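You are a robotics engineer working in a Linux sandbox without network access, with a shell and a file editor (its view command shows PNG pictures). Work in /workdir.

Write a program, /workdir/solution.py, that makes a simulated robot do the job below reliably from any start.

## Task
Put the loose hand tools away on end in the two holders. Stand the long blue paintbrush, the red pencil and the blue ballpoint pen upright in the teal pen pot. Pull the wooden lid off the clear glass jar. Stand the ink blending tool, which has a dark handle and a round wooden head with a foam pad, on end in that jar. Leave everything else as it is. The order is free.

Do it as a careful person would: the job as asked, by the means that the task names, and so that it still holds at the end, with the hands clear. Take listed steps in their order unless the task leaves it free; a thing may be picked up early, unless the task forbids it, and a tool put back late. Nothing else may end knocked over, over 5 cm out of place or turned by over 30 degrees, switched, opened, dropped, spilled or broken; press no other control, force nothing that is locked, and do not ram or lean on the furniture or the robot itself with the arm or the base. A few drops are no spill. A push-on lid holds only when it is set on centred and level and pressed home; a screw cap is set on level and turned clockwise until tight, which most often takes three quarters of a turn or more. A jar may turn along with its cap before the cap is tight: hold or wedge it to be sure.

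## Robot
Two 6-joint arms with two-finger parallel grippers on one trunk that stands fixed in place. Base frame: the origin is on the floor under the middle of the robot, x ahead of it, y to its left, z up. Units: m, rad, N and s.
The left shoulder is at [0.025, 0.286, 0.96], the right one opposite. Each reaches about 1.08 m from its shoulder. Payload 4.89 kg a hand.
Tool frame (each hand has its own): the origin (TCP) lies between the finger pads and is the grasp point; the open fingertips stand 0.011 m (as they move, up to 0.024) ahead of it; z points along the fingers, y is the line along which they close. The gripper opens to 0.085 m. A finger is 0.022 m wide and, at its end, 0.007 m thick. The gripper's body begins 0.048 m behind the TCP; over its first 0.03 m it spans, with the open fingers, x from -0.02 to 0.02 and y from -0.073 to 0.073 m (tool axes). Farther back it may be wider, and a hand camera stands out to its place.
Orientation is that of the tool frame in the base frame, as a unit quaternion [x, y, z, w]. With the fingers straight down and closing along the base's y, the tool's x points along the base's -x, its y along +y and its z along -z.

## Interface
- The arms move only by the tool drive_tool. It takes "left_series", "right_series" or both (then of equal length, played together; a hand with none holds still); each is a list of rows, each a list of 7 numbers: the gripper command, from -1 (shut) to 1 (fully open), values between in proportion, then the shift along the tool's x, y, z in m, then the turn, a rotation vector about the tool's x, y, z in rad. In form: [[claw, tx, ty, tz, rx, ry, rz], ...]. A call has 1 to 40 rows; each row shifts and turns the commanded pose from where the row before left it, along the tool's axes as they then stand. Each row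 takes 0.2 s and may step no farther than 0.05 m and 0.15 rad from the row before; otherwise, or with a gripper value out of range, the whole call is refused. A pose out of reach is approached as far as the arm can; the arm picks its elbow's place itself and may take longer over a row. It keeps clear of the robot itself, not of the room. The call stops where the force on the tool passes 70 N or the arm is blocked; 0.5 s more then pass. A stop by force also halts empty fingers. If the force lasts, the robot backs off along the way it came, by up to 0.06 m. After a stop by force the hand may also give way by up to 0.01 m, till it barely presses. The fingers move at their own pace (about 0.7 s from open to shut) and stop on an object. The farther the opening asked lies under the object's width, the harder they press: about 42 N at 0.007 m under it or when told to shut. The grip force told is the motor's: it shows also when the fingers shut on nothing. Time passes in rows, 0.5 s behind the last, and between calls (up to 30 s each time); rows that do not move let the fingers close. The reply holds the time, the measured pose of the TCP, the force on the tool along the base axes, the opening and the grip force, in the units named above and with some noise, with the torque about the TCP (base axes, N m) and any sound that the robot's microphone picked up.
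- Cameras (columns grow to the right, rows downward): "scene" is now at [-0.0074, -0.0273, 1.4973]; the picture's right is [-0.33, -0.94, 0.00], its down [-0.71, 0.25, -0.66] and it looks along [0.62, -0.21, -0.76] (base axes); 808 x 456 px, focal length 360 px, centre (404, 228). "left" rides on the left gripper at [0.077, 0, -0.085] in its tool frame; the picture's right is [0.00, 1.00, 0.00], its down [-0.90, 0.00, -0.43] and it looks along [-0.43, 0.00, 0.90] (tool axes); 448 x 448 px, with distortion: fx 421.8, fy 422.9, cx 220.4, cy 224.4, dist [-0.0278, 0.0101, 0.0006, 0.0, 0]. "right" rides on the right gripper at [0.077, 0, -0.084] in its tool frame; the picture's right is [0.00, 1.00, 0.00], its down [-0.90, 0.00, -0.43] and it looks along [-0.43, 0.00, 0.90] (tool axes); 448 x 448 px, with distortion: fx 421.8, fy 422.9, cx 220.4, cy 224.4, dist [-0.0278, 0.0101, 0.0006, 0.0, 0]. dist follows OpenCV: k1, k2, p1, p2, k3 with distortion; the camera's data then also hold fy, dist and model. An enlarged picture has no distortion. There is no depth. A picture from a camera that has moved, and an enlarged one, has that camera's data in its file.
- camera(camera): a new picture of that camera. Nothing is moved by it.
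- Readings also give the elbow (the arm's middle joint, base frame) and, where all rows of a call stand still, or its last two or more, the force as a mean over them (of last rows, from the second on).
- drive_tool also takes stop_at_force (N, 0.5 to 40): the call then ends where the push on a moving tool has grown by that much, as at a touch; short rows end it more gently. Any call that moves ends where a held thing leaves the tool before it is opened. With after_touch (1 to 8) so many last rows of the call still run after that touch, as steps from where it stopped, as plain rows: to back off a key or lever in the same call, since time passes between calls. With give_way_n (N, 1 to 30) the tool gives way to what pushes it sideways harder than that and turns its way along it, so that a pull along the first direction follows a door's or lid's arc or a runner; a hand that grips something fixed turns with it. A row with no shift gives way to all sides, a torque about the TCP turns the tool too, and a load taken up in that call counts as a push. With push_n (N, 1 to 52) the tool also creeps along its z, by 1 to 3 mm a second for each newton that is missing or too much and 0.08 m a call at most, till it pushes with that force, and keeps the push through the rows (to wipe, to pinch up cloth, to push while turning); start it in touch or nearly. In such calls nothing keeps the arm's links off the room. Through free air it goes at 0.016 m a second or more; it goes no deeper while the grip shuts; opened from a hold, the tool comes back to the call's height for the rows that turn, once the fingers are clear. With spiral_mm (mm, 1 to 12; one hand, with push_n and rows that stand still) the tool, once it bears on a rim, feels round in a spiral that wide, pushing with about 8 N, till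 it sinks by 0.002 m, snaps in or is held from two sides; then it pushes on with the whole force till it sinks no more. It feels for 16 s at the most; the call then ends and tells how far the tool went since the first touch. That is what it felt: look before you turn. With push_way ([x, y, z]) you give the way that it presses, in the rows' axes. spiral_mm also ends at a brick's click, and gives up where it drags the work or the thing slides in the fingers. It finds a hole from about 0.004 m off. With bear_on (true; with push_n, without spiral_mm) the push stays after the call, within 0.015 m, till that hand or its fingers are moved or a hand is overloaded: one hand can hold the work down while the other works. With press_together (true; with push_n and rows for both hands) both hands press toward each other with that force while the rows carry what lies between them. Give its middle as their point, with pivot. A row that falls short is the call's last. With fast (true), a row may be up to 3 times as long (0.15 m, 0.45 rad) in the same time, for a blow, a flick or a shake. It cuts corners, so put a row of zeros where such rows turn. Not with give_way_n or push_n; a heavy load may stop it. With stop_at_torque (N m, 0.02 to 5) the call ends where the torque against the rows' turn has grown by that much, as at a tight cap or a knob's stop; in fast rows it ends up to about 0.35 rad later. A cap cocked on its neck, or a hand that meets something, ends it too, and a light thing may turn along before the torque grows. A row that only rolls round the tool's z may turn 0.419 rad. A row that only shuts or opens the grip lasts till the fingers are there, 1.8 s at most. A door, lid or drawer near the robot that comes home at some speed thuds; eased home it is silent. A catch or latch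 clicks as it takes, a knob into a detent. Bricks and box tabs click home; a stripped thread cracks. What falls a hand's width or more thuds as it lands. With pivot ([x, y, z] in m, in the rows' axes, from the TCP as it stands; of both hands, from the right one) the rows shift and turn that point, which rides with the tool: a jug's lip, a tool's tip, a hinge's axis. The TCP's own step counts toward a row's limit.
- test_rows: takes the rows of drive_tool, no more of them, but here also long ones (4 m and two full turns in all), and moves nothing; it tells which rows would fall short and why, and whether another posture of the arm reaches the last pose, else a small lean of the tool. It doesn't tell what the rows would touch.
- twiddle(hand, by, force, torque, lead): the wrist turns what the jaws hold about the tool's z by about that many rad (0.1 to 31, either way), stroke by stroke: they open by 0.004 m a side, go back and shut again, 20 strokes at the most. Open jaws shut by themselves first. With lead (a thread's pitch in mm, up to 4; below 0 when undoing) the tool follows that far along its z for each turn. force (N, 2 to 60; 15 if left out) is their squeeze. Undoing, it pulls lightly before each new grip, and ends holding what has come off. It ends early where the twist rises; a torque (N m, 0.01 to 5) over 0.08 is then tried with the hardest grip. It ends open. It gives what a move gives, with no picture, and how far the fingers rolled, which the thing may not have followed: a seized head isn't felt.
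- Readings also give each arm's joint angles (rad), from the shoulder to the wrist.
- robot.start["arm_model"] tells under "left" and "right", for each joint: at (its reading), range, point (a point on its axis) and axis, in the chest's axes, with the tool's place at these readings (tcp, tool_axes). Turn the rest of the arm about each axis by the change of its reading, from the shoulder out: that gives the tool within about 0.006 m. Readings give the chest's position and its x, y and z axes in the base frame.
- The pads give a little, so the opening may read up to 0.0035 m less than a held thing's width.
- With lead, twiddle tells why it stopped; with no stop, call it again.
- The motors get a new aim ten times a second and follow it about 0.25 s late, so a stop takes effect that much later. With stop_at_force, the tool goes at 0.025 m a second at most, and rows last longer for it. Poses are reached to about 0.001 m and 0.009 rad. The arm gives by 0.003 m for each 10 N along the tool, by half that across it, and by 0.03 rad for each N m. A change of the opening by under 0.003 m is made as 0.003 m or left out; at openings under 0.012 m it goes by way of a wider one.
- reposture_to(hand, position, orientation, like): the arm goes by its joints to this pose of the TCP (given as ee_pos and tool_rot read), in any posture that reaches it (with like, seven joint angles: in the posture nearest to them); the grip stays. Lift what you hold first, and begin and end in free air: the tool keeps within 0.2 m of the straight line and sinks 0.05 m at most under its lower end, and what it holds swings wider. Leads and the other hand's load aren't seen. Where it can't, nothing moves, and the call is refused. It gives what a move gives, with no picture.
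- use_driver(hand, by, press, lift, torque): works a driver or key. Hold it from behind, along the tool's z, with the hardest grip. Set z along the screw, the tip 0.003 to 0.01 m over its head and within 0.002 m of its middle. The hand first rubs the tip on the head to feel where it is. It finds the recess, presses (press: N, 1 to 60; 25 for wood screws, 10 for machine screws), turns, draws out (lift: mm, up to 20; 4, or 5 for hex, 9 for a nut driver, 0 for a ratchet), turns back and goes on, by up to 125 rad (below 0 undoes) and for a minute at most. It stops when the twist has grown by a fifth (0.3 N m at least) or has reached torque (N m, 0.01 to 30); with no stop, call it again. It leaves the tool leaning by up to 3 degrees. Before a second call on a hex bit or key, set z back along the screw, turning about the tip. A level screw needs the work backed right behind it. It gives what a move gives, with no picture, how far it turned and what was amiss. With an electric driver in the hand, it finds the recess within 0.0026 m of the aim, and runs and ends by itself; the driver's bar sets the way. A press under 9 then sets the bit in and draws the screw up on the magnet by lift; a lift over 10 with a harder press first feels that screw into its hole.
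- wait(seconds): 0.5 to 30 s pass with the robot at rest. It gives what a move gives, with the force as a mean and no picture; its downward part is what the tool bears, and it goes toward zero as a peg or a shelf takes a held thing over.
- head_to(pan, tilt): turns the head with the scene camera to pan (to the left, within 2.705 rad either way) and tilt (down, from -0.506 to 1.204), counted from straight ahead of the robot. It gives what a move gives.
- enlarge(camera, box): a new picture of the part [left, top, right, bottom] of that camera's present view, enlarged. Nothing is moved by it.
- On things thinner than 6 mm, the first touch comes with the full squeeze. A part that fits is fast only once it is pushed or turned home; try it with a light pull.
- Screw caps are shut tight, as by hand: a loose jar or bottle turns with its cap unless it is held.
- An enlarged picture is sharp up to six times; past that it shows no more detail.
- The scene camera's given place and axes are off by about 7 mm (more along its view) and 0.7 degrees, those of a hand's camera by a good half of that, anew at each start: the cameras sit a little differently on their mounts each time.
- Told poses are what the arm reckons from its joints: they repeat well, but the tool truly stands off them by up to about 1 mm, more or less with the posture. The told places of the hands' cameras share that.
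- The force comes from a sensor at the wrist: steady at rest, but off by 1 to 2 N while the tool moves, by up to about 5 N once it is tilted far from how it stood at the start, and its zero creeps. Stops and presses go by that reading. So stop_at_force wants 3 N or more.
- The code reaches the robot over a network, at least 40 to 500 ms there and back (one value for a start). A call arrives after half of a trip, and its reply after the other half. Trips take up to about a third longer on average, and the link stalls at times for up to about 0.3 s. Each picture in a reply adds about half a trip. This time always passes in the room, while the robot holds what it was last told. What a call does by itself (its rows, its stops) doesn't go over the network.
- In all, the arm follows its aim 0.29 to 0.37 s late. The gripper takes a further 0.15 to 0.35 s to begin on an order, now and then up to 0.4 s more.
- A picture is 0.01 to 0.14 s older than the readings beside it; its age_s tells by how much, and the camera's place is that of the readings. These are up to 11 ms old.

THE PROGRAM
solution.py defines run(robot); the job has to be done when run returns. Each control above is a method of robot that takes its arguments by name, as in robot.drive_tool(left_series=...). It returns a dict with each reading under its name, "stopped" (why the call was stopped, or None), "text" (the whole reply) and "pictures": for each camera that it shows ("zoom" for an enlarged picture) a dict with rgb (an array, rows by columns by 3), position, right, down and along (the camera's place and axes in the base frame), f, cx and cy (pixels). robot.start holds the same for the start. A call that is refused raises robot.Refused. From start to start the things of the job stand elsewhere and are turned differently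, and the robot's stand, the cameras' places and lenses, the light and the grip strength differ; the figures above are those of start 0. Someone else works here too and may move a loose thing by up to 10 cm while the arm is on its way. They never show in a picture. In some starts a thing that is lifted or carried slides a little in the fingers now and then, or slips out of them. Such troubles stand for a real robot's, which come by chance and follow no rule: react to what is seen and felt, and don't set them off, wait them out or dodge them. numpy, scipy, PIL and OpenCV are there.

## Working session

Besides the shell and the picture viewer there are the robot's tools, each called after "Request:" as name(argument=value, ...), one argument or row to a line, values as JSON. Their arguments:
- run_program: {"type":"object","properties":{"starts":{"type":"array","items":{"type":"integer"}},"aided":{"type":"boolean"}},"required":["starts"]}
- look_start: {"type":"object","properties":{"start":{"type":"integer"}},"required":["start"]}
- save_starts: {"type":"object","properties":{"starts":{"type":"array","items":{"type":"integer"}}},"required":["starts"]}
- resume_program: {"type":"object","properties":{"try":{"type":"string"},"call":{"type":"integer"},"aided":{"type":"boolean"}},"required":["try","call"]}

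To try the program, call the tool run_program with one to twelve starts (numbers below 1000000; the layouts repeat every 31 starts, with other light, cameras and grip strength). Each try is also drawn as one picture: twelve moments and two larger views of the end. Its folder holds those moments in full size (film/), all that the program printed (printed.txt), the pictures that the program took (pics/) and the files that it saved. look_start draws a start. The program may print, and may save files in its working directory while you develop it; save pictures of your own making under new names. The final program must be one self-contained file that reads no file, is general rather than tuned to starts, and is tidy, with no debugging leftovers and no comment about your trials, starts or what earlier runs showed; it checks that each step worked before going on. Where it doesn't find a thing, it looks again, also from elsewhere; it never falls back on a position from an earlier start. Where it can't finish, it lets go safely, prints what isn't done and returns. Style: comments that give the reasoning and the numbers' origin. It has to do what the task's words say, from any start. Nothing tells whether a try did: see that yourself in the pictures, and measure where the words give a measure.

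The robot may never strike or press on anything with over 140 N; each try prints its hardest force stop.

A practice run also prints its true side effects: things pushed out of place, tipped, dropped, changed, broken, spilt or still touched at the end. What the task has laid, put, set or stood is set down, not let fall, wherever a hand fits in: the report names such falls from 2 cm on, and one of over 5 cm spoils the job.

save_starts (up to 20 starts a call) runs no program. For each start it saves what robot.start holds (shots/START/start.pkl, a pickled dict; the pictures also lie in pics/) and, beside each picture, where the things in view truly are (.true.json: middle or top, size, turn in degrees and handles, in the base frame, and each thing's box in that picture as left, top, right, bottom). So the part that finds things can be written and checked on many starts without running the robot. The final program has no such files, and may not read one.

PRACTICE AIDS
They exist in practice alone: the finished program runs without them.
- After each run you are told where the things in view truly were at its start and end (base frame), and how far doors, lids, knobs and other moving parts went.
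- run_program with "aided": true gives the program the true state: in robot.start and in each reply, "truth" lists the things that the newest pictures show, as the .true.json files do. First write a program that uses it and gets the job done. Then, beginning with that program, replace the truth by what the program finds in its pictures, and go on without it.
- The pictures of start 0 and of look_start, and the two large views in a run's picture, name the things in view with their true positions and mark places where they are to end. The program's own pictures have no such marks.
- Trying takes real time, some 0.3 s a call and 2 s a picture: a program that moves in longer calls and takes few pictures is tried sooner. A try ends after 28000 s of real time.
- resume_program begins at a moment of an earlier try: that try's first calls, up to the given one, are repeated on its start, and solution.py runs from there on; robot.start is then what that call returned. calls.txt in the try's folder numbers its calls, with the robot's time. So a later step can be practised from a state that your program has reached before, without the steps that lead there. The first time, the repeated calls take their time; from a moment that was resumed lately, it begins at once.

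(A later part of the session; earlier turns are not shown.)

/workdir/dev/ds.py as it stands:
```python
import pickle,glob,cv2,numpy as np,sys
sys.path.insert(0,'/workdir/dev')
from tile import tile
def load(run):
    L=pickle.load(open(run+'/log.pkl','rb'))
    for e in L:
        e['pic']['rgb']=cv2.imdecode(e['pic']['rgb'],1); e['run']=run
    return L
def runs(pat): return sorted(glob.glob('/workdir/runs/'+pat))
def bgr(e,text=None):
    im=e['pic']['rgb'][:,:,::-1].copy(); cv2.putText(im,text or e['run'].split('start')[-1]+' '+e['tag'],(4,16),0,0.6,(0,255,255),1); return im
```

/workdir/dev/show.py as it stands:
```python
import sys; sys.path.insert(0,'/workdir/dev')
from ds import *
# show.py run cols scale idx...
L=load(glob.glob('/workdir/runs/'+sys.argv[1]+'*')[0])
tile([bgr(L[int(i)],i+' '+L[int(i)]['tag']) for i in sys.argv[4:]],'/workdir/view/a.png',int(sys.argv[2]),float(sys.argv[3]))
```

Request:
run_program(
  starts=[250,252,259,260,262,267,268,276],
  aided=true,
)

```text
start 250: the program ran to its end; ended at 1249 s after 578 calls; force stops 0; side effects: pen pot was pushed out of place; picture: runs/025_start250/film.png
truly, at the start (base frame, m): art brush middle [0.851, 0.032, 0.765], turned -142.0 degrees; teal pen pot middle [0.925, -0.108, 0.809], turned -10.0 degrees; pencil middle [0.753, 0.205, 0.764], turned -114.0 degrees; pen middle [0.798, -0.549, 0.765], turned 53.0 degrees; glass storage jar middle [0.749, -0.158, 0.807], turned 81.0 degrees; ink blending tool middle [0.844, 0.31, 0.775], turned -90.0 degrees; lid middle [0.749, -0.158, 0.857], turned 81.0 degrees
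truly, at the end (base frame, m): art brush middle [0.782, -0.205, 0.856], turned -106.0 degrees; teal pen pot middle [0.789, -0.175, 0.809], turned -56.0 degrees; pencil middle [0.758, -0.176, 0.849], turned 177.0 degrees; pen middle [0.788, -0.148, 0.834], turned -85.0 degrees; glass storage jar middle [0.706, -0.154, 0.807], turned 76.0 degrees; ink blending tool middle [0.708, -0.145, 0.805], turned -132.0 degrees
truly, parts that move: bottom page margin turns from -150 (shut) to 150 (open) degrees: 0 at the start, 0 to 0 on the way, 0 at the end; lower page margin turns from -150 (shut) to 150 (open) degrees: -0 at the start, -0 to -0 on the way, -0 at the end; embossing folder lid turns from 0 (shut) to 78 (open) degrees: -0 at the start, -0 to -0 on the way, -0 at the end; press bed slides from 0 (shut) to 165 (open) mm: 0 at the start, 0 to 0 on the way, 0 at the end; press crank turns from 0 (shut) to 360 (open) degrees: 0 at the start, 0 to 0 on the way, 0 at the end; steel roller turns from 0 (shut) to 360 (open) degrees: 0 at the start, 0 to 0 on the way, 0 at the end; leaf tape end turns from -70 (shut) to 70 (open) degrees: 0 at the start, 0 to 0 on the way, 0 at the end
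Could not stand the paintbrush in the pot: the pot was not found
Could not stand the pen in the pot: the right arm was stopped: stopped in row 10 (right hand): the held thing left the tool; the commanded pose is now the measured one
Could not stand the pen in the pot: the left arm was stopped: stopped in row 4 (left hand): the held thing left the tool; the commanded pose is now the measured one
The job is done.
calls 578 pics 112 real 1699 cpu 137

start 252: the program ran to its end; ended at 748 s after 370 calls; force stops 0; side effects: none; picture: runs/025_start252/film.png
truly, at the start (base frame, m): art brush middle [0.791, 0.031, 0.765], turned 11.0 degrees; teal pen pot middle [0.868, -0.162, 0.809], turned 104.0 degrees; pencil middle [0.691, 0.163, 0.764], turned -32.0 degrees; pen middle [0.806, -0.541, 0.765], turned 179.0 degrees; glass storage jar middle [0.866, -0.303, 0.807], turned -145.0 degrees; ink blending tool middle [0.794, 0.31, 0.775], turned -90.0 degrees; lid middle [0.866, -0.303, 0.857], turned -145.0 degrees
truly, at the end (base frame, m): art brush middle [0.869, -0.198, 0.876], turned -87.0 degrees; teal pen pot middle [0.869, -0.163, 0.809], turned 105.0 degrees; pencil middle [0.838, -0.162, 0.849], turned 172.0 degrees; pen middle [0.881, -0.139, 0.834], turned -120.0 degrees; glass storage jar middle [0.866, -0.304, 0.807], turned -145.0 degrees; ink blending tool middle [0.868, -0.297, 0.805], turned -140.0 degrees; lid middle [0.712, -0.388, 0.773], turned -145.0 degrees
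truly, parts that move: bottom page margin turns from -150 (shut) to 150 (open) degrees: 0 at the start, 0 to 0 on the way, 0 at the end; lower page margin turns from -150 (shut) to 150 (open) degrees: -0 at the start, -0 to -0 on the way, -0 at the end; embossing folder lid turns from 0 (shut) to 78 (open) degrees: -0 at the start, -0 to -0 on the way, -0 at the end; press bed slides from 0 (shut) to 165 (open) mm: 0 at the start, 0 to 0 on the way, 0 at the end; press crank turns from 0 (shut) to 360 (open) degrees: 0 at the start, 0 to 0 on the way, 0 at the end
The job is done.
calls 370 pics 76 real 924 cpu 90

start 259: the program ran to its end; ended at 793 s after 367 calls; force stops 0; side effects: none; picture: runs/025_start259/film.png
truly, at the start (base frame, m): art brush middle [0.765, 0.006, 0.765], turned 88.0 degrees; teal pen pot middle [0.745, -0.177, 0.809], turned -2.0 degrees; pencil middle [0.639, -0.028, 0.764], turned 145.0 degrees; pen middle [0.613, -0.363, 0.765], turned 122.0 degrees; glass storage jar middle [0.734, -0.405, 0.807], turned -25.0 degrees; ink blending tool middle [0.744, 0.26, 0.775], turned -90.0 degrees; lid middle [0.734, -0.405, 0.857], turned -25.0 degrees
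truly, at the end (base frame, m): art brush middle [0.743, -0.214, 0.876], turned -87.0 degrees; teal pen pot middle [0.744, -0.179, 0.809], turned -1.0 degrees; pencil middle [0.718, -0.163, 0.849], turned 148.0 degrees; pen middle [0.766, -0.164, 0.834], turned -142.0 degrees; glass storage jar middle [0.733, -0.405, 0.807], turned -31.0 degrees; ink blending tool middle [0.732, -0.403, 0.805], turned -171.0 degrees; lid middle [0.658, -0.57, 0.773], turned -21.0 degrees
truly, parts that move: embossing folder lid turns from 0 (shut) to 78 (open) degrees: -0 at the start, -0 to -0 on the way, -0 at the end; press bed slides from 0 (shut) to 165 (open) mm: 0 at the start, 0 to 0 on the way, 0 at the end; press crank turns from 0 (shut) to 360 (open) degrees: 0 at the start, 0 to 0 on the way, 0 at the end; bottom page margin turns from -150 (shut) to 150 (open) degrees: 0 at the start, 0 to 0 on the way, 0 at the end; lower page margin turns from -150 (shut) to 150 (open) degrees: -0 at the start, -0 to -0 on the way, -0 at the end
The job is done.
calls 367 pics 74 real 1037 cpu 97

start 260: the program ran to its end; ended at 742 s after 347 calls; force stops 0; side effects: none; picture: runs/025_start260/film.png
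truly, at the start (base frame, m): art brush middle [0.841, 0.173, 0.765], turned -60.0 degrees; teal pen pot middle [0.714, 0.019, 0.809], turned 169.0 degrees; pencil middle [0.638, 0.249, 0.764], turned 90.0 degrees; pen middle [0.754, -0.338, 0.765], turned -6.0 degrees; glass storage jar middle [0.773, -0.124, 0.807], turned -157.0 degrees; ink blending tool middle [0.794, 0.36, 0.775], turned -90.0 degrees; lid middle [0.773, -0.124, 0.857], turned -157.0 degrees
truly, at the end (base frame, m): art brush middle [0.713, 0.057, 0.876], turned 93.0 degrees; teal pen pot middle [0.713, 0.022, 0.809], turned 168.0 degrees; pencil middle [0.744, 0.022, 0.849], turned 6.0 degrees; pen middle [0.714, -0.005, 0.834], turned 90.0 degrees; glass storage jar middle [0.773, -0.124, 0.807], turned -157.0 degrees; ink blending tool middle [0.776, -0.121, 0.805], turned -124.0 degrees; lid middle [0.71, -0.242, 0.773], turned -117.0 degrees
truly, parts that move: bottom page margin turns from -150 (shut) to 150 (open) degrees: 0 at the start, 0 to 0 on the way, 0 at the end; lower page margin turns from -150 (shut) to 150 (open) degrees: -0 at the start, -0 to -0 on the way, -0 at the end; embossing folder lid turns from 0 (shut) to 78 (open) degrees: -0 at the start, -0 to -0 on the way, -0 at the end; press bed slides from 0 (shut) to 165 (open) mm: 0 at the start, 0 to 0 on the way, 0 at the end; press crank turns from 0 (shut) to 360 (open) degrees: 0 at the start, 0 to 0 on the way, 0 at the end
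The job is done.
calls 347 pics 69 real 940 cpu 84

start 262: the program ran to its end; ended at 679 s after 344 calls; force stops 0; side effects: none; picture: runs/025_start262/film.png
truly, at the start (base frame, m): art brush middle [0.866, 0.201, 0.765], turned -65.0 degrees; teal pen pot middle [0.916, -0.147, 0.809], turned 79.0 degrees; pencil middle [0.775, 0.201, 0.764], turned 87.0 degrees; pen middle [0.822, -0.367, 0.765], turned -91.0 degrees; glass storage jar middle [0.735, -0.163, 0.807], turned -142.0 degrees; ink blending tool middle [0.844, 0.36, 0.775], turned -90.0 degrees; lid middle [0.735, -0.163, 0.857], turned -142.0 degrees
truly, at the end (base frame, m): art brush middle [0.914, -0.185, 0.876], turned -85.0 degrees; teal pen pot middle [0.915, -0.151, 0.809], turned 80.0 degrees; pencil middle [0.946, -0.151, 0.849], turned 5.0 degrees; pen middle [0.901, -0.127, 0.834], turned -61.0 degrees; glass storage jar middle [0.735, -0.164, 0.807], turned -143.0 degrees; ink blending tool middle [0.732, -0.161, 0.805], turned -157.0 degrees
truly, parts that move: bottom page margin turns from -150 (shut) to 150 (open) degrees: 0 at the start, 0 to 0 on the way, 0 at the end; lower page margin turns from -150 (shut) to 150 (open) degrees: -0 at the start, -0 to -0 on the way, -0 at the end; embossing folder lid turns from 0 (shut) to 78 (open) degrees: -0 at the start, -0 to -0 on the way, -0 at the end; press bed slides from 0 (shut) to 165 (open) mm: 0 at the start, 0 to 0 on the way, 0 at the end; press crank turns from 0 (shut) to 360 (open) degrees: 0 at the start, 0 to 0 on the way, 0 at the end; dotted tape end turns from -70 (shut) to 70 (open) degrees: -0 at the start, -0 to -0 on the way, -0 at the end
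The job is done.
calls 344 pics 69 real 876 cpu 81

start 267: the program ran to its end; ended at 794 s after 393 calls; force stops 0; side effects: none; picture: runs/025_start267/film.png
truly, at the start (base frame, m): art brush middle [0.853, 0.293, 0.765], turned -179.0 degrees; teal pen pot middle [0.872, 0.162, 0.809], turned -175.0 degrees; pencil middle [0.712, 0.053, 0.764], turned 98.0 degrees; pen middle [0.825, -0.514, 0.765], turned 58.0 degrees; glass storage jar middle [0.727, -0.183, 0.807], turned -105.0 degrees; ink blending tool middle [0.794, 0.36, 0.775], turned -90.0 degrees; lid middle [0.727, -0.183, 0.857], turned -105.0 degrees
truly, at the end (base frame, m): art brush middle [0.873, 0.201, 0.876], turned 83.0 degrees; teal pen pot middle [0.872, 0.166, 0.809], turned -173.0 degrees; pencil middle [0.903, 0.167, 0.849], turned -4.0 degrees; pen middle [0.873, 0.139, 0.834], turned 93.0 degrees; glass storage jar middle [0.726, -0.183, 0.807], turned -105.0 degrees; ink blending tool middle [0.725, -0.172, 0.805], turned -125.0 degrees
truly, parts that move: press crank turns from 0 (shut) to 360 (open) degrees: 0 at the start, 0 to 0 on the way, 0 at the end; leaf tape end turns from -70 (shut) to 70 (open) degrees: 0 at the start, 0 to 0 on the way, 0 at the end; bottom page margin turns from -150 (shut) to 150 (open) degrees: 0 at the start, 0 to 0 on the way, 0 at the end; lower page margin turns from -150 (shut) to 150 (open) degrees: -0 at the start, -0 to -0 on the way, -0 at the end; embossing folder lid turns from 0 (shut) to 78 (open) degrees: -0 at the start, -0 to -0 on the way, -0 at the end; press bed slides from 0 (shut) to 165 (open) mm: 0 at the start, 0 to 0 on the way, 0 at the end; punch catch drawer slides from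 0 (shut) to 100 (open) mm: 0 at the start, 0 to 0 on the way, 0 at the end
Could not stand the paintbrush in the pot: the left arm was stopped: stopped in row 6 (left hand): the held thing left the tool; the commanded pose is now the measured one
Could not stand the paintbrush in the pot: the paintbrush is not where it was
The job is done.
calls 393 pics 81 real 1055 cpu 101

start 268: the program ran to its end; ended at 785 s after 389 calls; force stops 0; side effects: none; picture: runs/025_start268/film.png
truly, at the start (base frame, m): art brush middle [0.762, 0.06, 0.765], turned 82.0 degrees; teal pen pot middle [0.801, -0.121, 0.809], turned 144.0 degrees; pencil middle [0.637, 0.037, 0.764], turned -29.0 degrees; pen middle [0.634, -0.452, 0.765], turned -101.0 degrees; glass storage jar middle [0.727, -0.453, 0.807], turned -156.0 degrees; ink blending tool middle [0.744, 0.26, 0.775], turned -90.0 degrees; lid middle [0.727, -0.453, 0.857], turned -156.0 degrees
truly, at the end (base frame, m): art brush middle [0.801, -0.158, 0.876], turned -93.0 degrees; teal pen pot middle [0.801, -0.123, 0.809], turned 144.0 degrees; pencil middle [0.774, -0.107, 0.849], turned 144.0 degrees; pen middle [0.813, -0.099, 0.834], turned -118.0 degrees; glass storage jar middle [0.729, -0.454, 0.807], turned -159.0 degrees; ink blending tool middle [0.726, -0.447, 0.805], turned -171.0 degrees
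truly, parts that move: embossing folder lid turns from 0 (shut) to 78 (open) degrees: -0 at the start, -0 to -0 on the way, -0 at the end; press bed slides from 0 (shut) to 165 (open) mm: 0 at the start, 0 to 0 on the way, 0 at the end; press crank turns from 0 (shut) to 360 (open) degrees: 0 at the start, 0 to 0 on the way, 0 at the end; bottom page margin turns from -150 (shut) to 150 (open) degrees: 0 at the start, 0 to 0 on the way, 0 at the end; lower page margin turns from -150 (shut) to 150 (open) degrees: -0 at the start, -0 to -0 on the way, -0 at the end
Could not put the jar back in its place: the jar is not in the right hand
The job is done.
calls 389 pics 79 real 1001 cpu 105

start 276: the program ran to its end; ended at 968 s after 415 calls; force stops 0; side effects: none; picture: runs/025_start276/film.png
truly, at the start (base frame, m): art brush middle [0.911, 0.11, 0.765], turned 65.0 degrees; teal pen pot middle [0.886, -0.266, 0.809], turned -72.0 degrees; pencil middle [0.746, 0.06, 0.764], turned 19.0 degrees; pen middle [0.819, -0.169, 0.765], turned 15.0 degrees; glass storage jar middle [0.739, -0.378, 0.807], turned 158.0 degrees; ink blending tool middle [0.844, 0.31, 0.775], turned -90.0 degrees; lid middle [0.739, -0.378, 0.857], turned 158.0 degrees
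truly, at the end (base frame, m): art brush middle [0.887, -0.304, 0.875], turned -92.0 degrees; teal pen pot middle [0.887, -0.268, 0.809], turned -72.0 degrees; pencil middle [0.856, -0.267, 0.849], turned -179.0 degrees; pen middle [0.889, -0.242, 0.834], turned -96.0 degrees; glass storage jar middle [0.74, -0.38, 0.807], turned 158.0 degrees; ink blending tool middle [0.736, -0.378, 0.805], turned -170.0 degrees
truly, parts that move: press crank turns from 0 (shut) to 360 (open) degrees: 0 at the start, 0 to 0 on the way, 0 at the end; embossing folder lid turns from 0 (shut) to 78 (open) degrees: -0 at the start, -0 to -0 on the way, -0 at the end; press bed slides from 0 (shut) to 165 (open) mm: 0 at the start, 0 to 0 on the way, 0 at the end; bottom page margin turns from -150 (shut) to 150 (open) degrees: 0 at the start, 0 to 0 on the way, 0 at the end; lower page margin turns from -150 (shut) to 150 (open) degrees: -0 at the start, -0 to -0 on the way, -0 at the end
The job is done.
calls 415 pics 80 real 1208 cpu 93
```

```bash
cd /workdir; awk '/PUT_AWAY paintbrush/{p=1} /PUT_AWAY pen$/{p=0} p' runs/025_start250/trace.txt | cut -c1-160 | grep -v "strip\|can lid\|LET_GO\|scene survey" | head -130
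```

```text
150   300 PUT_AWAY paintbrush
153   308 pic 35 right inspect
153   308   can pot [0.8] [ 0.9246 -0.104 ] err[-0.4  4. ] reach 0.2
156   312 pic 36 right inspect
156   312   tools paintb 0.99 err[-0.3  3.8] | pencil 0.66 err[-1.6 -0.9] 0.9s
158   317   handover paintbrush left @0.085 t0.3 f1 [0.8552 0.0445 0.8221] slant -0.85 roll 3.1 3.1s
158   317 PICK paintbrush 
161   326 pic 37 left pick
161   326   again paintbrush 0.92 err[1.6 1.4] moved [ 1.9 -2.4  0. ]
164   334   stop stopped in row 11 (left hand): the force on the tool changed []
164   334   feel left True short [ 0.  -0.2  5.1] last 10 F [0.3 0.  1.5]
166   338   grip left 0.000 -> 0.0069
169   342 TAKE paintbrush  
174   354   feel right False short [ 0.3 -0.5 -0.4] last 5 F [0.1 0.6 0.7]
175   356   grip right 0.000 -> 0.0084
176   357   grip left 0.031 -> 0.0308
179   366 INSERT right
185   381 pic 38 left watch
185   381   can pot [0.92] [ 0.9258 -0.1084] err[ 0.8 -0.4] reach 0.12
185   381   held paintbrush 0.91 foot moved [79.5  0.  57.8] swing 34.2 err[-11.2 -14.6  27.2] prior err[-27.6 -42.9  25.1]
192   394 pic 39 left watch
192   394   can pot [0.91] [ 0.8805 -0.1426] err[ 1.5 -2.6] reach 0.12
192   394   held paintbrush 0.9 foot moved [1.5 0.  3. ] swing 0.8 err[-0.8  1.5 30.7] prior err[-1.2  1.1 33.3]
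195   400 pic 40 left watch/inspect
195   400   can pot [0.63] [ 0.8763 -0.1399] err[-2.7  0.1] reach 0.2
202   413 pic 41 left watch
202   413   can pot [0.84] [ 0.8284 -0.1628] err[ 1.4 -0.8] reach 0.12
202   413   held paintbrush 0.9 foot moved [0.2 0.  0.2] swing 0.1 err[-0.9  0.7 30.8] prior err[-0.9  0.7 31. ]
205   419 pic 42 left watch/inspect
205   419   can pot [0.74] [ 0.8266 -0.1621] err[-0.4 -0.1] reach 0.2
212   431 pic 43 left watch
212   431   can pot [0.59] [ 0.7955 -0.1913] err[ 16.5 -19.3] reach 0.12
212   431   held paintbrush 0.9 foot moved [-6.1  0.  24.9] swing 0.0 err[-1.   1.3  5.3] prior err[-1.1  1.2 30.9]
215   437 pic 44 left watch/inspect
215   437   can pot [0.25] None  reach 0.2
218   441 pic 45 left watch/inspect
218   441   can pot [0.22] None  reach 0.2
221   446 pic 46 left watch/inspect
221   446   can pot [0.2] None  reach 0.2
224   454 pic 47 left watch/inspect
224   454   can pot [0.25] None  reach 0.2
227   461 pic 48 left watch/inspect
227   461   can pot [0.21] None  reach 0.2
230   465 pic 49 left watch/inspect
230   465   can pot [0.01] None  reach 0.2
233   470 pic 50 left watch/inspect
233   470   can pot [0.0] None  reach 0.2
236   477 pic 51 left watch/inspect
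236   477   can pot [0.08] None  reach 0.2
239   481 pic 52 left watch/inspect
239   481   can pot [0.0] None  reach 0.2
242   484 pic 53 left watch/inspect
242   484   can pot [0.02] None  reach 0.2
242   484 TROUBLE in insert the pot was not found
242   484 TROUBLE in put_away the pot was not found
248   506   stop stopped in row 27 (right hand): the force on the tool change []
248   506   feel right True short [-0.1 -0.7 26.7] last 0 F [-0.7  1.   1.7]
249   508   grip right 0.018 -> 0.0181
255   516   can pot [0.46, 0.56, 0.0] [ 0.8032 -0.1748] err[24.2 -2.8] reach 0.03
255   516   can jar [0.43, 0.81, 0.0] [ 0.7227 -0.1542] err[20.7 -0.2] reach 0.03
255   516   tools pen 0.95 err[-2.9  4.7] | pencil 0.93 err[3.1 4.2] | paintb 0.92 err[2.5 1.5] 3.3s
255   516 PUT_AWAY paintbrush
258   526 pic 57 right inspect
258   526   can pot [0.6] [ 0.7807 -0.1696] err[1.7 2.4] reach 0.2
261   530 pic 58 right inspect
261   530   tools paintb 0.99 err[-0.2  3.1] 0.8s
263   538   handover paintbrush right @0.085 t0.0 f1 [ 0.7966 -0.0488  0.8514] slant 0.85 roll 4.7 3.5s
263   538 PICK paintbrush 
266   546 pic 59 right pick
266   546   again paintbrush 0.97 err[-0.5  3. ] moved [-0.2 -0.1  0. ]
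269   554   stop stopped in row 10 (right hand): the force on the tool change []
269   554   feel right True short [ 0.1 -0.2  6.6] last 10 F [ 0.2 -0.3  0.7]
271   558   grip right 0.000 -> 0.0071
274   562 TAKE paintbrush  
279   574   feel left False short [-0.5 -0.2 -0.1] last 5 F [ 3.1 -1.4 -0.9]
280   576   grip left 0.000 -> 0.0084
281   578   grip right 0.031 -> 0.0308
284   585 INSERT left
289   598 pic 60 right watch
289   598   can pot [0.81] [ 0.7803 -0.1718] err[1.3 0.2] reach 0.12
289   598   held paintbrush 0.89 foot moved [ 4.4  0.  -3.1] swing 0.9 err[-0.9  1.2  5.1] prior err[ 2.1 -0.6  6.4]
294   615   stop stopped in row 25 (left hand): the force on the tool changed []
294   615   feel left True short [-0.8 -0.  31.2] last 50 F [ 2.  -1.3  1.2]
296   620   grip left 0.030 -> 0.0308
302   633 pic 61 right check_holder
307   642 pic 62 left check_holder
307   642   upright paintbrush 0.62 lean 32 err[1.3 5.3 3.7] prior err[12.7 -5.3 19.5]
312   654 pic 63 right inspect
312   654   can pot [0.75] [ 0.7804 -0.1707] err[1.4 2.3] reach 0.2
315   658 pic 64 right check_holder
320   668 pic 65 left check_holder
320   668   upright paintbrush 0.78 lean 33 err[-0.4  7.   1.9] prior err[1.1 4.2 3.7]
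322   675 TAKE paintbrush 
327   688   feel right False short [ 0.1 -0.2  0.6] last 5 F [0.2 0.3 0.5]
328   690   grip right 0.000 -> 0.0092
330   696 INSERT right
335   705 pic 66 left watch
335   705   can pot [0.94] [ 0.7802 -0.1715] err[1.2 1.5] reach 0.12
335   705   held paintbrush 0.96 foot moved [3.1 0.  1.9] swing 0.9 err[ 0.5  1.1 -0.2] prior err[-2.2  5.9 -0.2]
340   724   stop stopped in row 28 (right hand): the force on the tool change []
340   724   feel right True short [-0.2  0.2 24.9] last 50 F [-0.3  0.4  1.7]
342   730   grip right 0.030 -> 0.0308
348   743 pic 67 right check_holder
353   752 pic 68 left check_holder
353   752   upright paintbrush 0.79 lean 5 err[-0.1  4.   1.1] prior err[0.4 1.5 0.5]
358   758   can pot [0.66, 0.76, 0.0] [ 0.7799 -0.1729] err[-0.1  1.1] reach 0.03
358   758   can jar [0.46, 0.81, 0.0] [ 0.7227 -0.1541] err[20.7 -0.1] reach 0.03
358   758   tools pen 0.95 err[-2.6  4.7] | pencil 0.92 err[3.1 4.8] 1.5s
```

View /workdir/runs/025_start250/film.png

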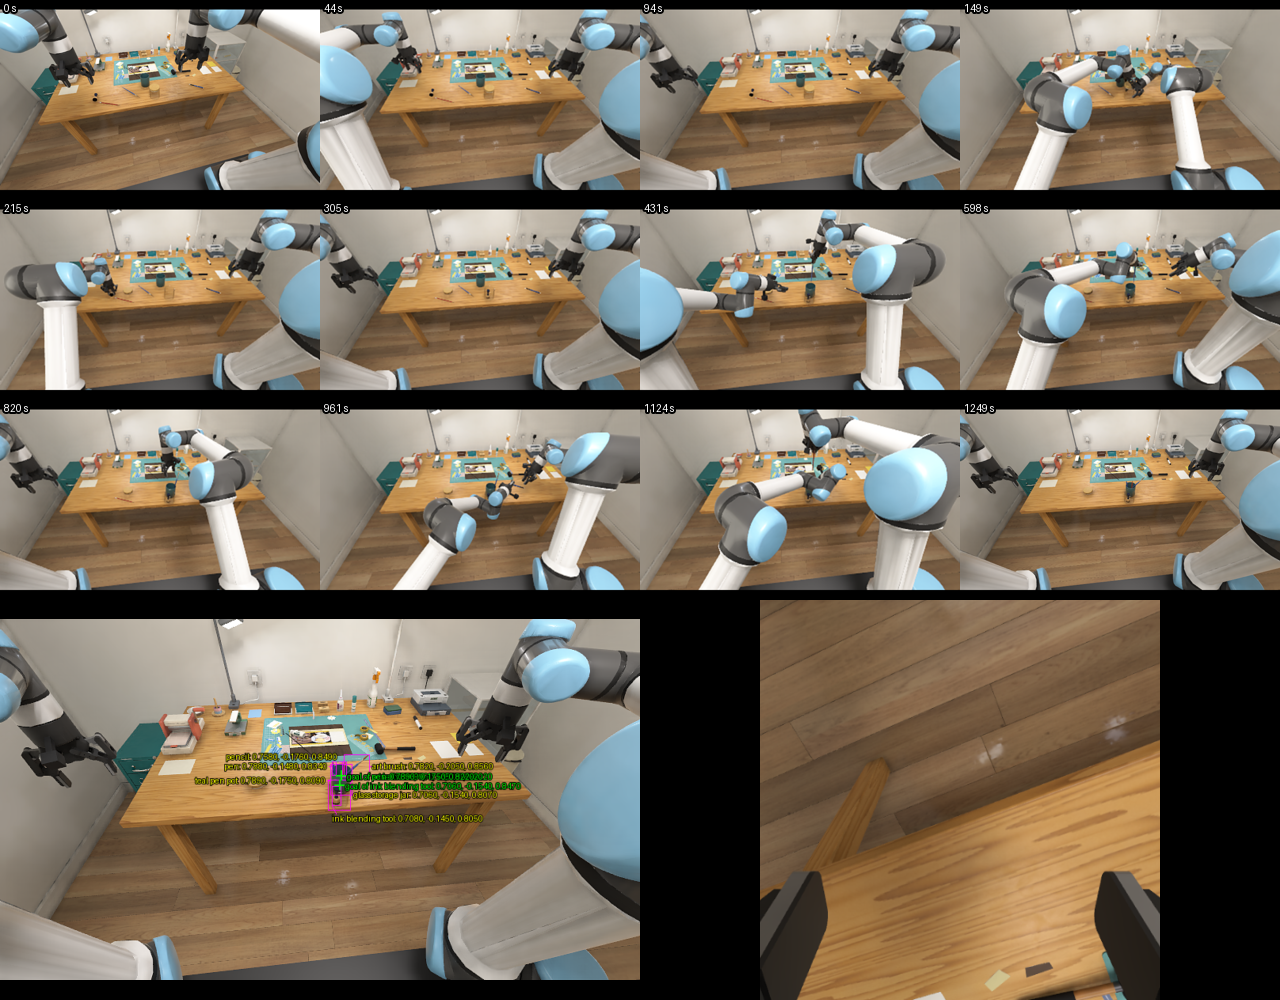

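```bash
cd /workdir; export OMP_NUM_THREADS=1 OPENBLAS_NUM_THREADS=1; python dev/show.py 025_start250 2 1.4 38 39 41 43; sed -n '/^def find_held/,/^def find_upright/p' src/40_vision.py; sed -n '/^def tool_fit/,/^def find_lying/p' src/40_vision.py; grep -n "^def \|^class " src/40_vision.py
```

```text
def find_held(picture, tool, pose, expected, part):
    """The line of a held tool in the hand's frame, and its score, from the part that the fingers leave free.

    Between the flat pads it can only slide along them and swing about their closing direction.
    """
    grip = dot(0.01 * UP - expected.foot, expected.axis)
    across = np.cross([0, 1, 0], expected.axis)

    def local(places):
        slide, shift, swing = np.moveaxis(places[..., None], -2, 0)
        axis = np.cos(swing) * expected.axis + np.sin(swing) * across
        return Line(tool.point(expected, grip) + shift * across - (grip + slide) * axis, axis)

    def score(places, spacing=0.002):
        fit = tool_fit(picture, tool, line_to_base(pose, local(places)), spacing, part)
        # Small slides are likelier. A thin foot is easily missed, and must not pass for a slide up.
        return fit - 3 * np.abs(places[..., :2]).sum(-1) + 7 * np.minimum(places[..., 0], 0)

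    places = np.stack(combinations(np.linspace(-0.024, 0.024, 13), np.linspace(-0.009, 0.009, 7),
                                   np.linspace(-0.7, 0.7, 57)), -1)
    place, best = climb(score, places[np.argmax(score(places, 0.006))], (0.002, 0.0015, 0.01))
    return local(place), best


def find_upright(pictures, tool, centre, expected):
def tool_fit(picture, tool, lines, spacing=0.002, part=(-1, 1)):
    """How well the tool is seen on each of these lines; 1 is a perfect match.

    Only the `part` between two distances from its foot counts. What is out of view
    counts a little against a line, so that a whole view beats a glimpse.
    """
    places, layer, weight = stencil(tool, spacing)
    weight = weight * (places[:, 0] > part[0]) * (places[:, 0] < part[1])
    foot, axis = np.broadcast_arrays(lines.foot, lines.axis)
    sight = unit(picture.position - tool.middle(lines))
    side = unit(np.cross(axis, sight))
    points = foot[..., None, :] + places @ np.stack([axis, np.cross(side, axis), side, np.cross(sight, side)], -2)
    wanted = np.maximum(weight, 0)
    in_view = picture.sample(picture.layers, IN_VIEW, points) @ wanted
    return picture.sample(picture.layers, layer, points) @ weight / (0.7 * in_view + 0.3 * wanted.sum())


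def find_lying(picture, tool, low, high):
8:def ramp(value, low, high):
12:def climb(score, start, steps, rounds=14):
25:def wood_colour(rgb):
32:class Camera:
54:class Picture(Camera):
114:def rod_stencil(tool, spacing):
126:def ink_stencil(tool):
145:def stencil(tool, spacing):
155:def tool_fit(picture, tool, lines, spacing=0.002, part=(-1, 1)):
172:def find_lying(picture, tool, low, high):
210:def silhouette(picture, centres, bottom, top):
229:def can_fit(picture, centres, layer, bottom, top, sure=None):
246:def glass_fit(picture, centres):
263:def find_centre(picture, fit, low, high, step=0.004):
276:def find_standing(picture, tool, low, high):
282:def find_again(picture, tool, line):
297:def find_held(picture, tool, pose, expected, part):
321:def find_upright(pictures, tool, centre, expected):
348:def grain(picture, grid, seen, fine):
362:def find_mount(views, grid):
```

View /workdir/view/a.png

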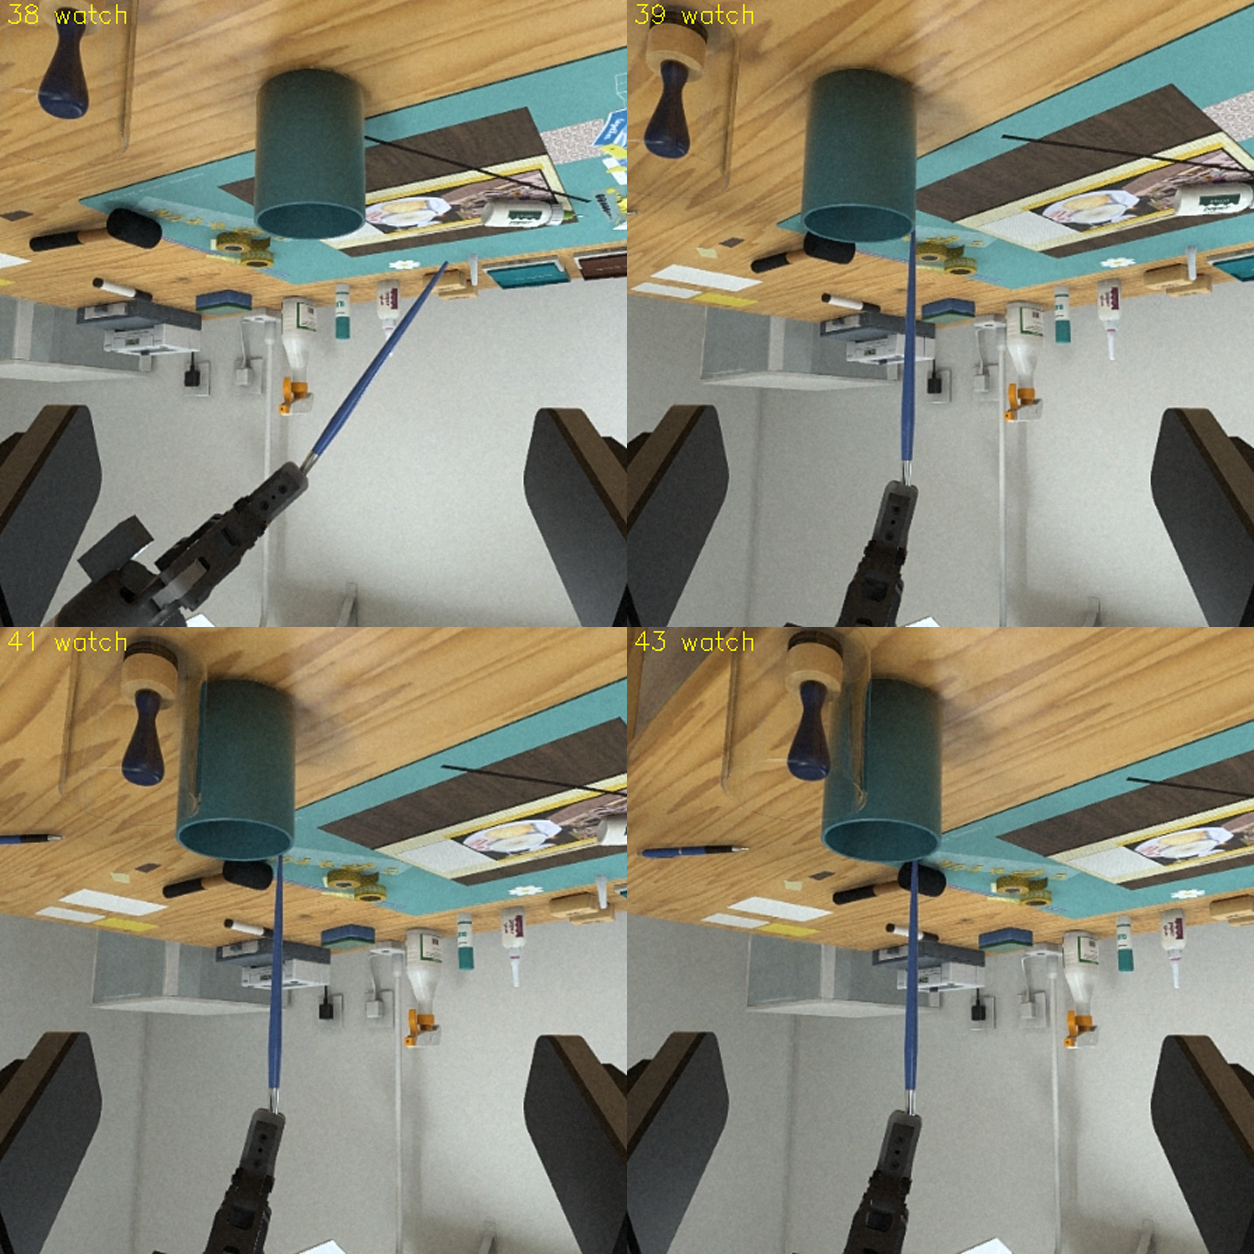

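```bash
cd /workdir; sed -n 1,153p src/40_vision.py; sed -n '/^def find_standing/,/^def find_held/p;/^def find_upright/,/^def grain/p' src/40_vision.py; ls dev; cat dev/e_up.py
```

```text
# ---------------------------------------------------------------------------------------------
# Vision. Things are found by laying their known shapes into a picture and scoring the fit.
# ---------------------------------------------------------------------------------------------

WOOD = np.array([190, 143, 86])         # the table's colour in a camera without a cast


def ramp(value, low, high):
    return np.clip((value - low) / (high - low), 0, 1)


def climb(score, start, steps, rounds=14):
    """The peak of a score near a start, by ever finer grids. Returns the place and its score."""
    place, steps = np.array(start, float), np.array(steps, float)
    grid = np.array(list(itertools.product((0, -1, 1, -2, 2), repeat=len(place))))
    for _ in range(rounds):
        scores = score(place + grid * steps)
        best = np.argmax(scores)
        place += grid[best] * steps
        if np.abs(grid[best]).max() < 2:
            steps *= 0.7
    return place, float(scores[best])


def wood_colour(rgb):
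    """The colour of the table in a picture that shows much of it. Nothing else as large is as warm."""
    pixels = rgb[::4, ::4].reshape(-1, 3).astype(float)
    warmth = pixels[:, 0] - pixels[:, 2]
    return np.median(pixels[warmth >= 0.7 * max(np.percentile(warmth, 90), 0)], 0)


class Camera:
    """The geometry of a picture without distortion."""

    def __init__(self, data, shift=(0, 0, 0), turn=(0, 0, 0)):
        """`shift` and `turn` (base axes) correct the place and the axes that the picture tells."""
        self.position = np.add(data["position"], shift)
        self.axes = Rotation.from_rotvec(turn).apply(unit([data["right"], data["down"], data["along"]]))
        self.f, self.centre = data["f"], np.array([data["cx"], data["cy"]])
        self.size = np.array(data["rgb"].shape[1::-1])

    def project(self, points):
        local = (points - self.position) @ self.axes.T
        return self.f * local[..., :2] / np.maximum(local[..., 2:], 1e-3) + self.centre

    def shows(self, points):
        pixels = self.project(points)
        return np.all((pixels >= 1) & (pixels < self.size - 1), -1)

    def pixel_size(self, points):
        return np.linalg.norm(points - self.position, axis=-1) / self.f


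class Picture(Camera):
    """A picture, split into layers that tell from 0 to 1 how well each pixel has a colour."""

    def __init__(self, data, wood, shift=(0, 0, 0), turn=(0, 0, 0)):
        """`wood` is the table's colour in this camera. It takes the camera's colour cast out."""
        super().__init__(data, shift, turn)
        rgb = np.ascontiguousarray(data["rgb"])
        if data.get("dist") is not None:
            ideal = np.array([[self.f, 0, self.centre[0]], [0, self.f, self.centre[1]], [0, 0, 1]])
            lens = ideal.copy()
            lens[1, 1] = data.get("fy", self.f)
            rgb = cv2.undistort(rgb, lens, np.array(data["dist"], float), None, ideal)
        self.rgb = cv2.GaussianBlur((rgb * WOOD / wood).astype(np.float32), (0, 0), 0.7)
        r, g, b = np.moveaxis(self.rgb, -1, 0)

        def over(first, second):
            return (first - second) / (first + second + 20)     # 20 calms the grain in the dark

        # The wood in this very picture sets the scale of brightness, and its hue is the mark for
        # the lid's. Glare adds white, which leaves this hue as it is.
        hue = cv2.GaussianBlur(g - b, (0, 0), 1) / np.maximum(cv2.GaussianBlur(r - b, (0, 0), 1), 10)
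        self.wood = (over(r, b) > 0.2) & (hue > 0.4) & (hue < 0.8) & (r > 110)
        top = self.wood & (r - b > 70)          # the floor is wood too, but duller
        wood_hue, wood_red = (np.median(hue[top]), np.median(r[top])) if top.sum() > 500 else (0.55, WOOD[0])
        self.light = self.rgb.max(-1) / wood_red
        saturation = np.ptp(self.rgb, axis=-1) / (self.rgb.max(-1) + 10)
        teal = 0.4 * np.maximum(g - r, 0)       # the shade in the pot is bluish too, but greener
        blue = ramp(over(b, r), -0.02, 0.12) * ramp(over(b, g + teal), 0.0, 0.07)
        dark = ramp(self.light, 0.55, 0.35)
        self.layers = np.stack([
            blue,
            ramp(hue, 0.42, 0.3) * np.maximum(ramp(over(r, g), 0.2, 0.3), ramp((r - g) / wood_red, 0.13, 0.2)),
            dark,
            ramp(saturation, 0.42, 0.25),
            ramp(over(g, r), 0.02, 0.1) * ramp(over(b, g), 0.1, 0.05) * ramp(g / wood_red, 0.68, 0.55),
            ramp(hue - wood_hue, 0.015, 0.05) * ramp(hue - wood_hue, 0.2, 0.15) * ramp(over(r, b), 0.15, 0.22),
            np.maximum(blue, dark),         # the ink tool's handle looks black where it mirrors the wood
            np.ones_like(r)])

    def sample(self, stack, layer, points):
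        """The values at these points in space, each from its layer of a stack; 0 out of view."""
        pixels = np.rint(self.project(points)).astype(int)
        inside = np.clip(pixels, 0, self.size - 1)
        return stack[layer, inside[..., 1], inside[..., 0]] * np.all(inside == pixels, -1)

    def hide(self, outline):
        """Count what lies within the outline of these points as out of view."""
        hull = cv2.convexHull(np.clip(self.project(outline), -9999, 9999).astype(np.int32))
        for layer in self.layers:
            cv2.fillConvexPoly(layer, hull, 0)

    def erase(self, tool, line):
        """Take a tool's colour out of the picture, so that no other tool is found there."""
        ends = tool.points(line, 2)
        width = (2 * tool.girth + 0.005) / self.pixel_size(ends[1])
        first, last = np.clip(self.project(ends), -9999, 9999).astype(int).tolist()
        for layer in (tool.colour, NAVY):
            cv2.line(self.layers[layer], first, last, 0, int(np.clip(width, 1, 200)))


def rod_stencil(tool, spacing):
    """Each band of colour on the rod's near side and not beside it; the main colour nowhere else."""
    for along in np.arange(spacing / 2 - 0.012, tool.length + 0.012, spacing):
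        radius = tool.radius(along)
        layer, weight = next((band[2:] for band in tool.bands if band[0] <= along < band[1]), (None, 0))
        if layer != tool.colour:
            yield along, radius, 0, 0, tool.colour, -1
        for side in (-1, 1) if weight else ():
            yield along, 0.87 * radius, 0.5 * side * radius, 0, layer, weight / 2
            yield along, 0, side * (radius + 0.0025), 0, layer, -weight / 2


def ink_stencil(tool):
    """The round bulb, the neck, and the dark edge of the foam under the light head, from any side."""
    bulb = tool.radius(tool.grip)
    for angle in circle(12):
        across, up = np.sin(angle), np.cos(angle)
        yield tool.grip, 0, (bulb - 0.002) * across, (bulb - 0.002) * up, NAVY, 0.6
        yield tool.grip, 0, bulb / 2 * across, bulb / 2 * up, BLUE, 0.3
        if up > -0.6:
            yield tool.grip, 0, (bulb + 0.003) * across, (bulb + 0.003) * up, NAVY, -1
    for along, side in itertools.product(np.arange(0.036, 0.057, 0.004), (-1, 1)):
        yield along, 0, side * (tool.radius(along) - 0.002), 0, NAVY, 0.5
        yield along, 0, side * (tool.radius(along) + 0.003), 0, NAVY, -0.5
    for angle in np.linspace(-0.9, 0.9, 7):
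        toward, aside = tool.girth * np.cos(angle), tool.girth * np.sin(angle)
        for along, weight in ((0.002, 0.7), (0.0045, 0.7), (0.013, -0.7), (0.02, -0.7)):
            yield along, toward, aside, 0, DARK, weight


@functools.cache
def stencil(tool, spacing):
    """Test points round a tool, each with the layer that it is read from and its weight.

    A point is given by its distances along the tool, out toward the camera, sideways, and square
    to the line of sight toward the tool's top.
    """
    rows = np.array(list(ink_stencil(tool) if tool is INK else rod_stencil(tool, spacing)))
    return rows[:, :4], rows[:, 4].astype(int), rows[:, 5]

def find_standing(picture, tool, low, high):
    """The best line for a tool that stands on the table between two corners, and its score."""
    foot, best = find_centre(picture, lambda picture, feet: tool_fit(picture, tool, Line(feet, UP), 0.004), low, high)
    return Line(foot, UP), best


def find_again(picture, tool, line):
    """The line of a tool that is expected on this one, from a view of part of it, and its score."""
    if stands(line):
        return find_standing(picture, tool, line.foot - 0.012, line.foot + 0.012)
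    middle, yaw = tool.middle(line), azimuth_of(line.axis)

    def lines(places):
        return tool.lying(middle + places[..., :1] * heading(yaw + np.pi / 2), yaw + places[..., 1])

    places = np.stack(combinations(np.arange(-0.012, 0.0121, 0.002), np.arange(-0.09, 0.1, 0.03)), -1)
    start = places[np.argmax(tool_fit(picture, tool, lines(places)))]
    place, best = climb(lambda places: tool_fit(picture, tool, lines(places)), start, (0.001, 0.01), 8)
    return lines(place), best


def find_held(picture, tool, pose, expected, part):
def find_upright(pictures, tool, centre, expected):
    """The line of a tool that stands in the holder at this centre, and its mean score in the pictures."""
    height = HEIGHT[tool.holder]
    part = (height, 1) if tool.holder == "pot" else (-1, 1)      # the pot hides the lower part

    def lines(places):
        foot = on_table(centre[:2] + places[..., :2]) + FLOOR * UP
        return Line(foot, unit(on_table(centre[:2] + places[..., 2:]) + height * UP - foot))

    def fit(places, spacing=0.002):
        return np.mean([tool_fit(picture, tool, lines(places), spacing, part) for picture in pictures], 0)

    def score(places, spacing=0.002):
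        at_floor, at_rim = np.linalg.norm(places[..., :2], axis=-1), np.linalg.norm(places[..., 2:], axis=-1)
        outside = np.maximum(np.maximum(at_floor, at_rim) - BORE, 0)
        # Of equal fits, take a rod that rests on the rim, and the one nearest to how it was left.
        loose = np.maximum(BORE - tool.girth - 0.003 - at_rim, 0) * (tool.holder == "pot")
        moved = flat_distance(tool.points(lines(places), 2), tool.points(expected, 2)).sum(-1)
        return fit(places, spacing) - 30 * outside - 3 * loose - moved

    feet, tops = (np.arange(-0.036, 0.037, step) for step in (0.009, 0.004))
    places = np.array(list(itertools.product(feet, feet, tops, tops)))
    places = places[np.maximum(np.hypot(*places.T[:2]), np.hypot(*places.T[2:])) < BORE + 0.002]
    place, _ = climb(score, places[np.argmax(score(places, 0.006))], (0.003, 0.003, 0.0015, 0.0015), 8)
    return lines(place), fit(place)


def grain(picture, grid, seen, fine):
build.sh
c1.py
cast.py
cover.py
ds.py
e_can.py
e_dir.py
e_sur.py
e_take.py
e_up.py
ed.py
lean.py
lib.py
meas.py
mont.py
pk.py
probe.py
rec.py
rect0.py
show.py
sim.py
summ.py
t1.py
t2.py
t3.py
t_arm.py
tile.py
v1.py
v2.py
v3.py
v4.py
v5.py
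v6.py
why.py
wrap.py
x1.py
x10.py
x11.py
x12.py
x2.py
x3.py
x4.py
x5.py
x6.py
x7.py
x8.py
x9.py
xl2.py
xlib.py
exec(open('/workdir/dev/lib.py').read())
S=defaultdict(list)
for run in sorted(glob.glob('/workdir/runs/'+sys.argv[1])):
    L=load(run)
    # lying tools at their true lines, in close views
    for e in L:
        if e['tag'] in('inspect','pick') and e['cam'] in e['mount']:
            p=None
            for n,tool in TN.items():
                t=e['truth'].get(n)
                if t and t['centre'][2]<.78 and tool.colour==BLUE and tool.name in e['tools']:
                    l=Line(*e['tools'][tool.name][1]); p=p or pic(e)
                    if p.shows(tool.points(l)).all() and flat_distance(tool.middle(l),t['centre'])<.004: S['lie '+tool.name[:5]].append((find_again(p,tool,l)[1],0))
    i=0
    while i<len(L)-1:
        a,b=L[i],L[i+1]; i+=1
        if a['tag']==b['tag']=='check_holder' and a['tools'].keys()==b['tools'].keys():
            i+=1; ps=[pic(a),pic(b)]; c=a['cans']['pot'][0]
            if np.linalg.norm(ps[0].project(c+.1*UP)-[224,190])>110: continue
            for tool in (BRUSH,PENCIL,PEN):
                if tool.name in a['tools'] and stands(l:=Line(*a['tools'][tool.name][1])):
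                    l,s=find_upright(ps,tool,c,l); S['up '+tool.name[:6]].append((s,1000*np.linalg.norm(tool.middle(l)-tc(b,tool.name))))
                    for p in ps: p.erase(tool,l)
for k,v in sorted(S.items()): v=np.array(v); print(k,len(v),'score',np.percentile(v[:,0],[0,10,50]).round(2),'err',np.percentile(v[:,1],[50,90,100]).round(1))
```

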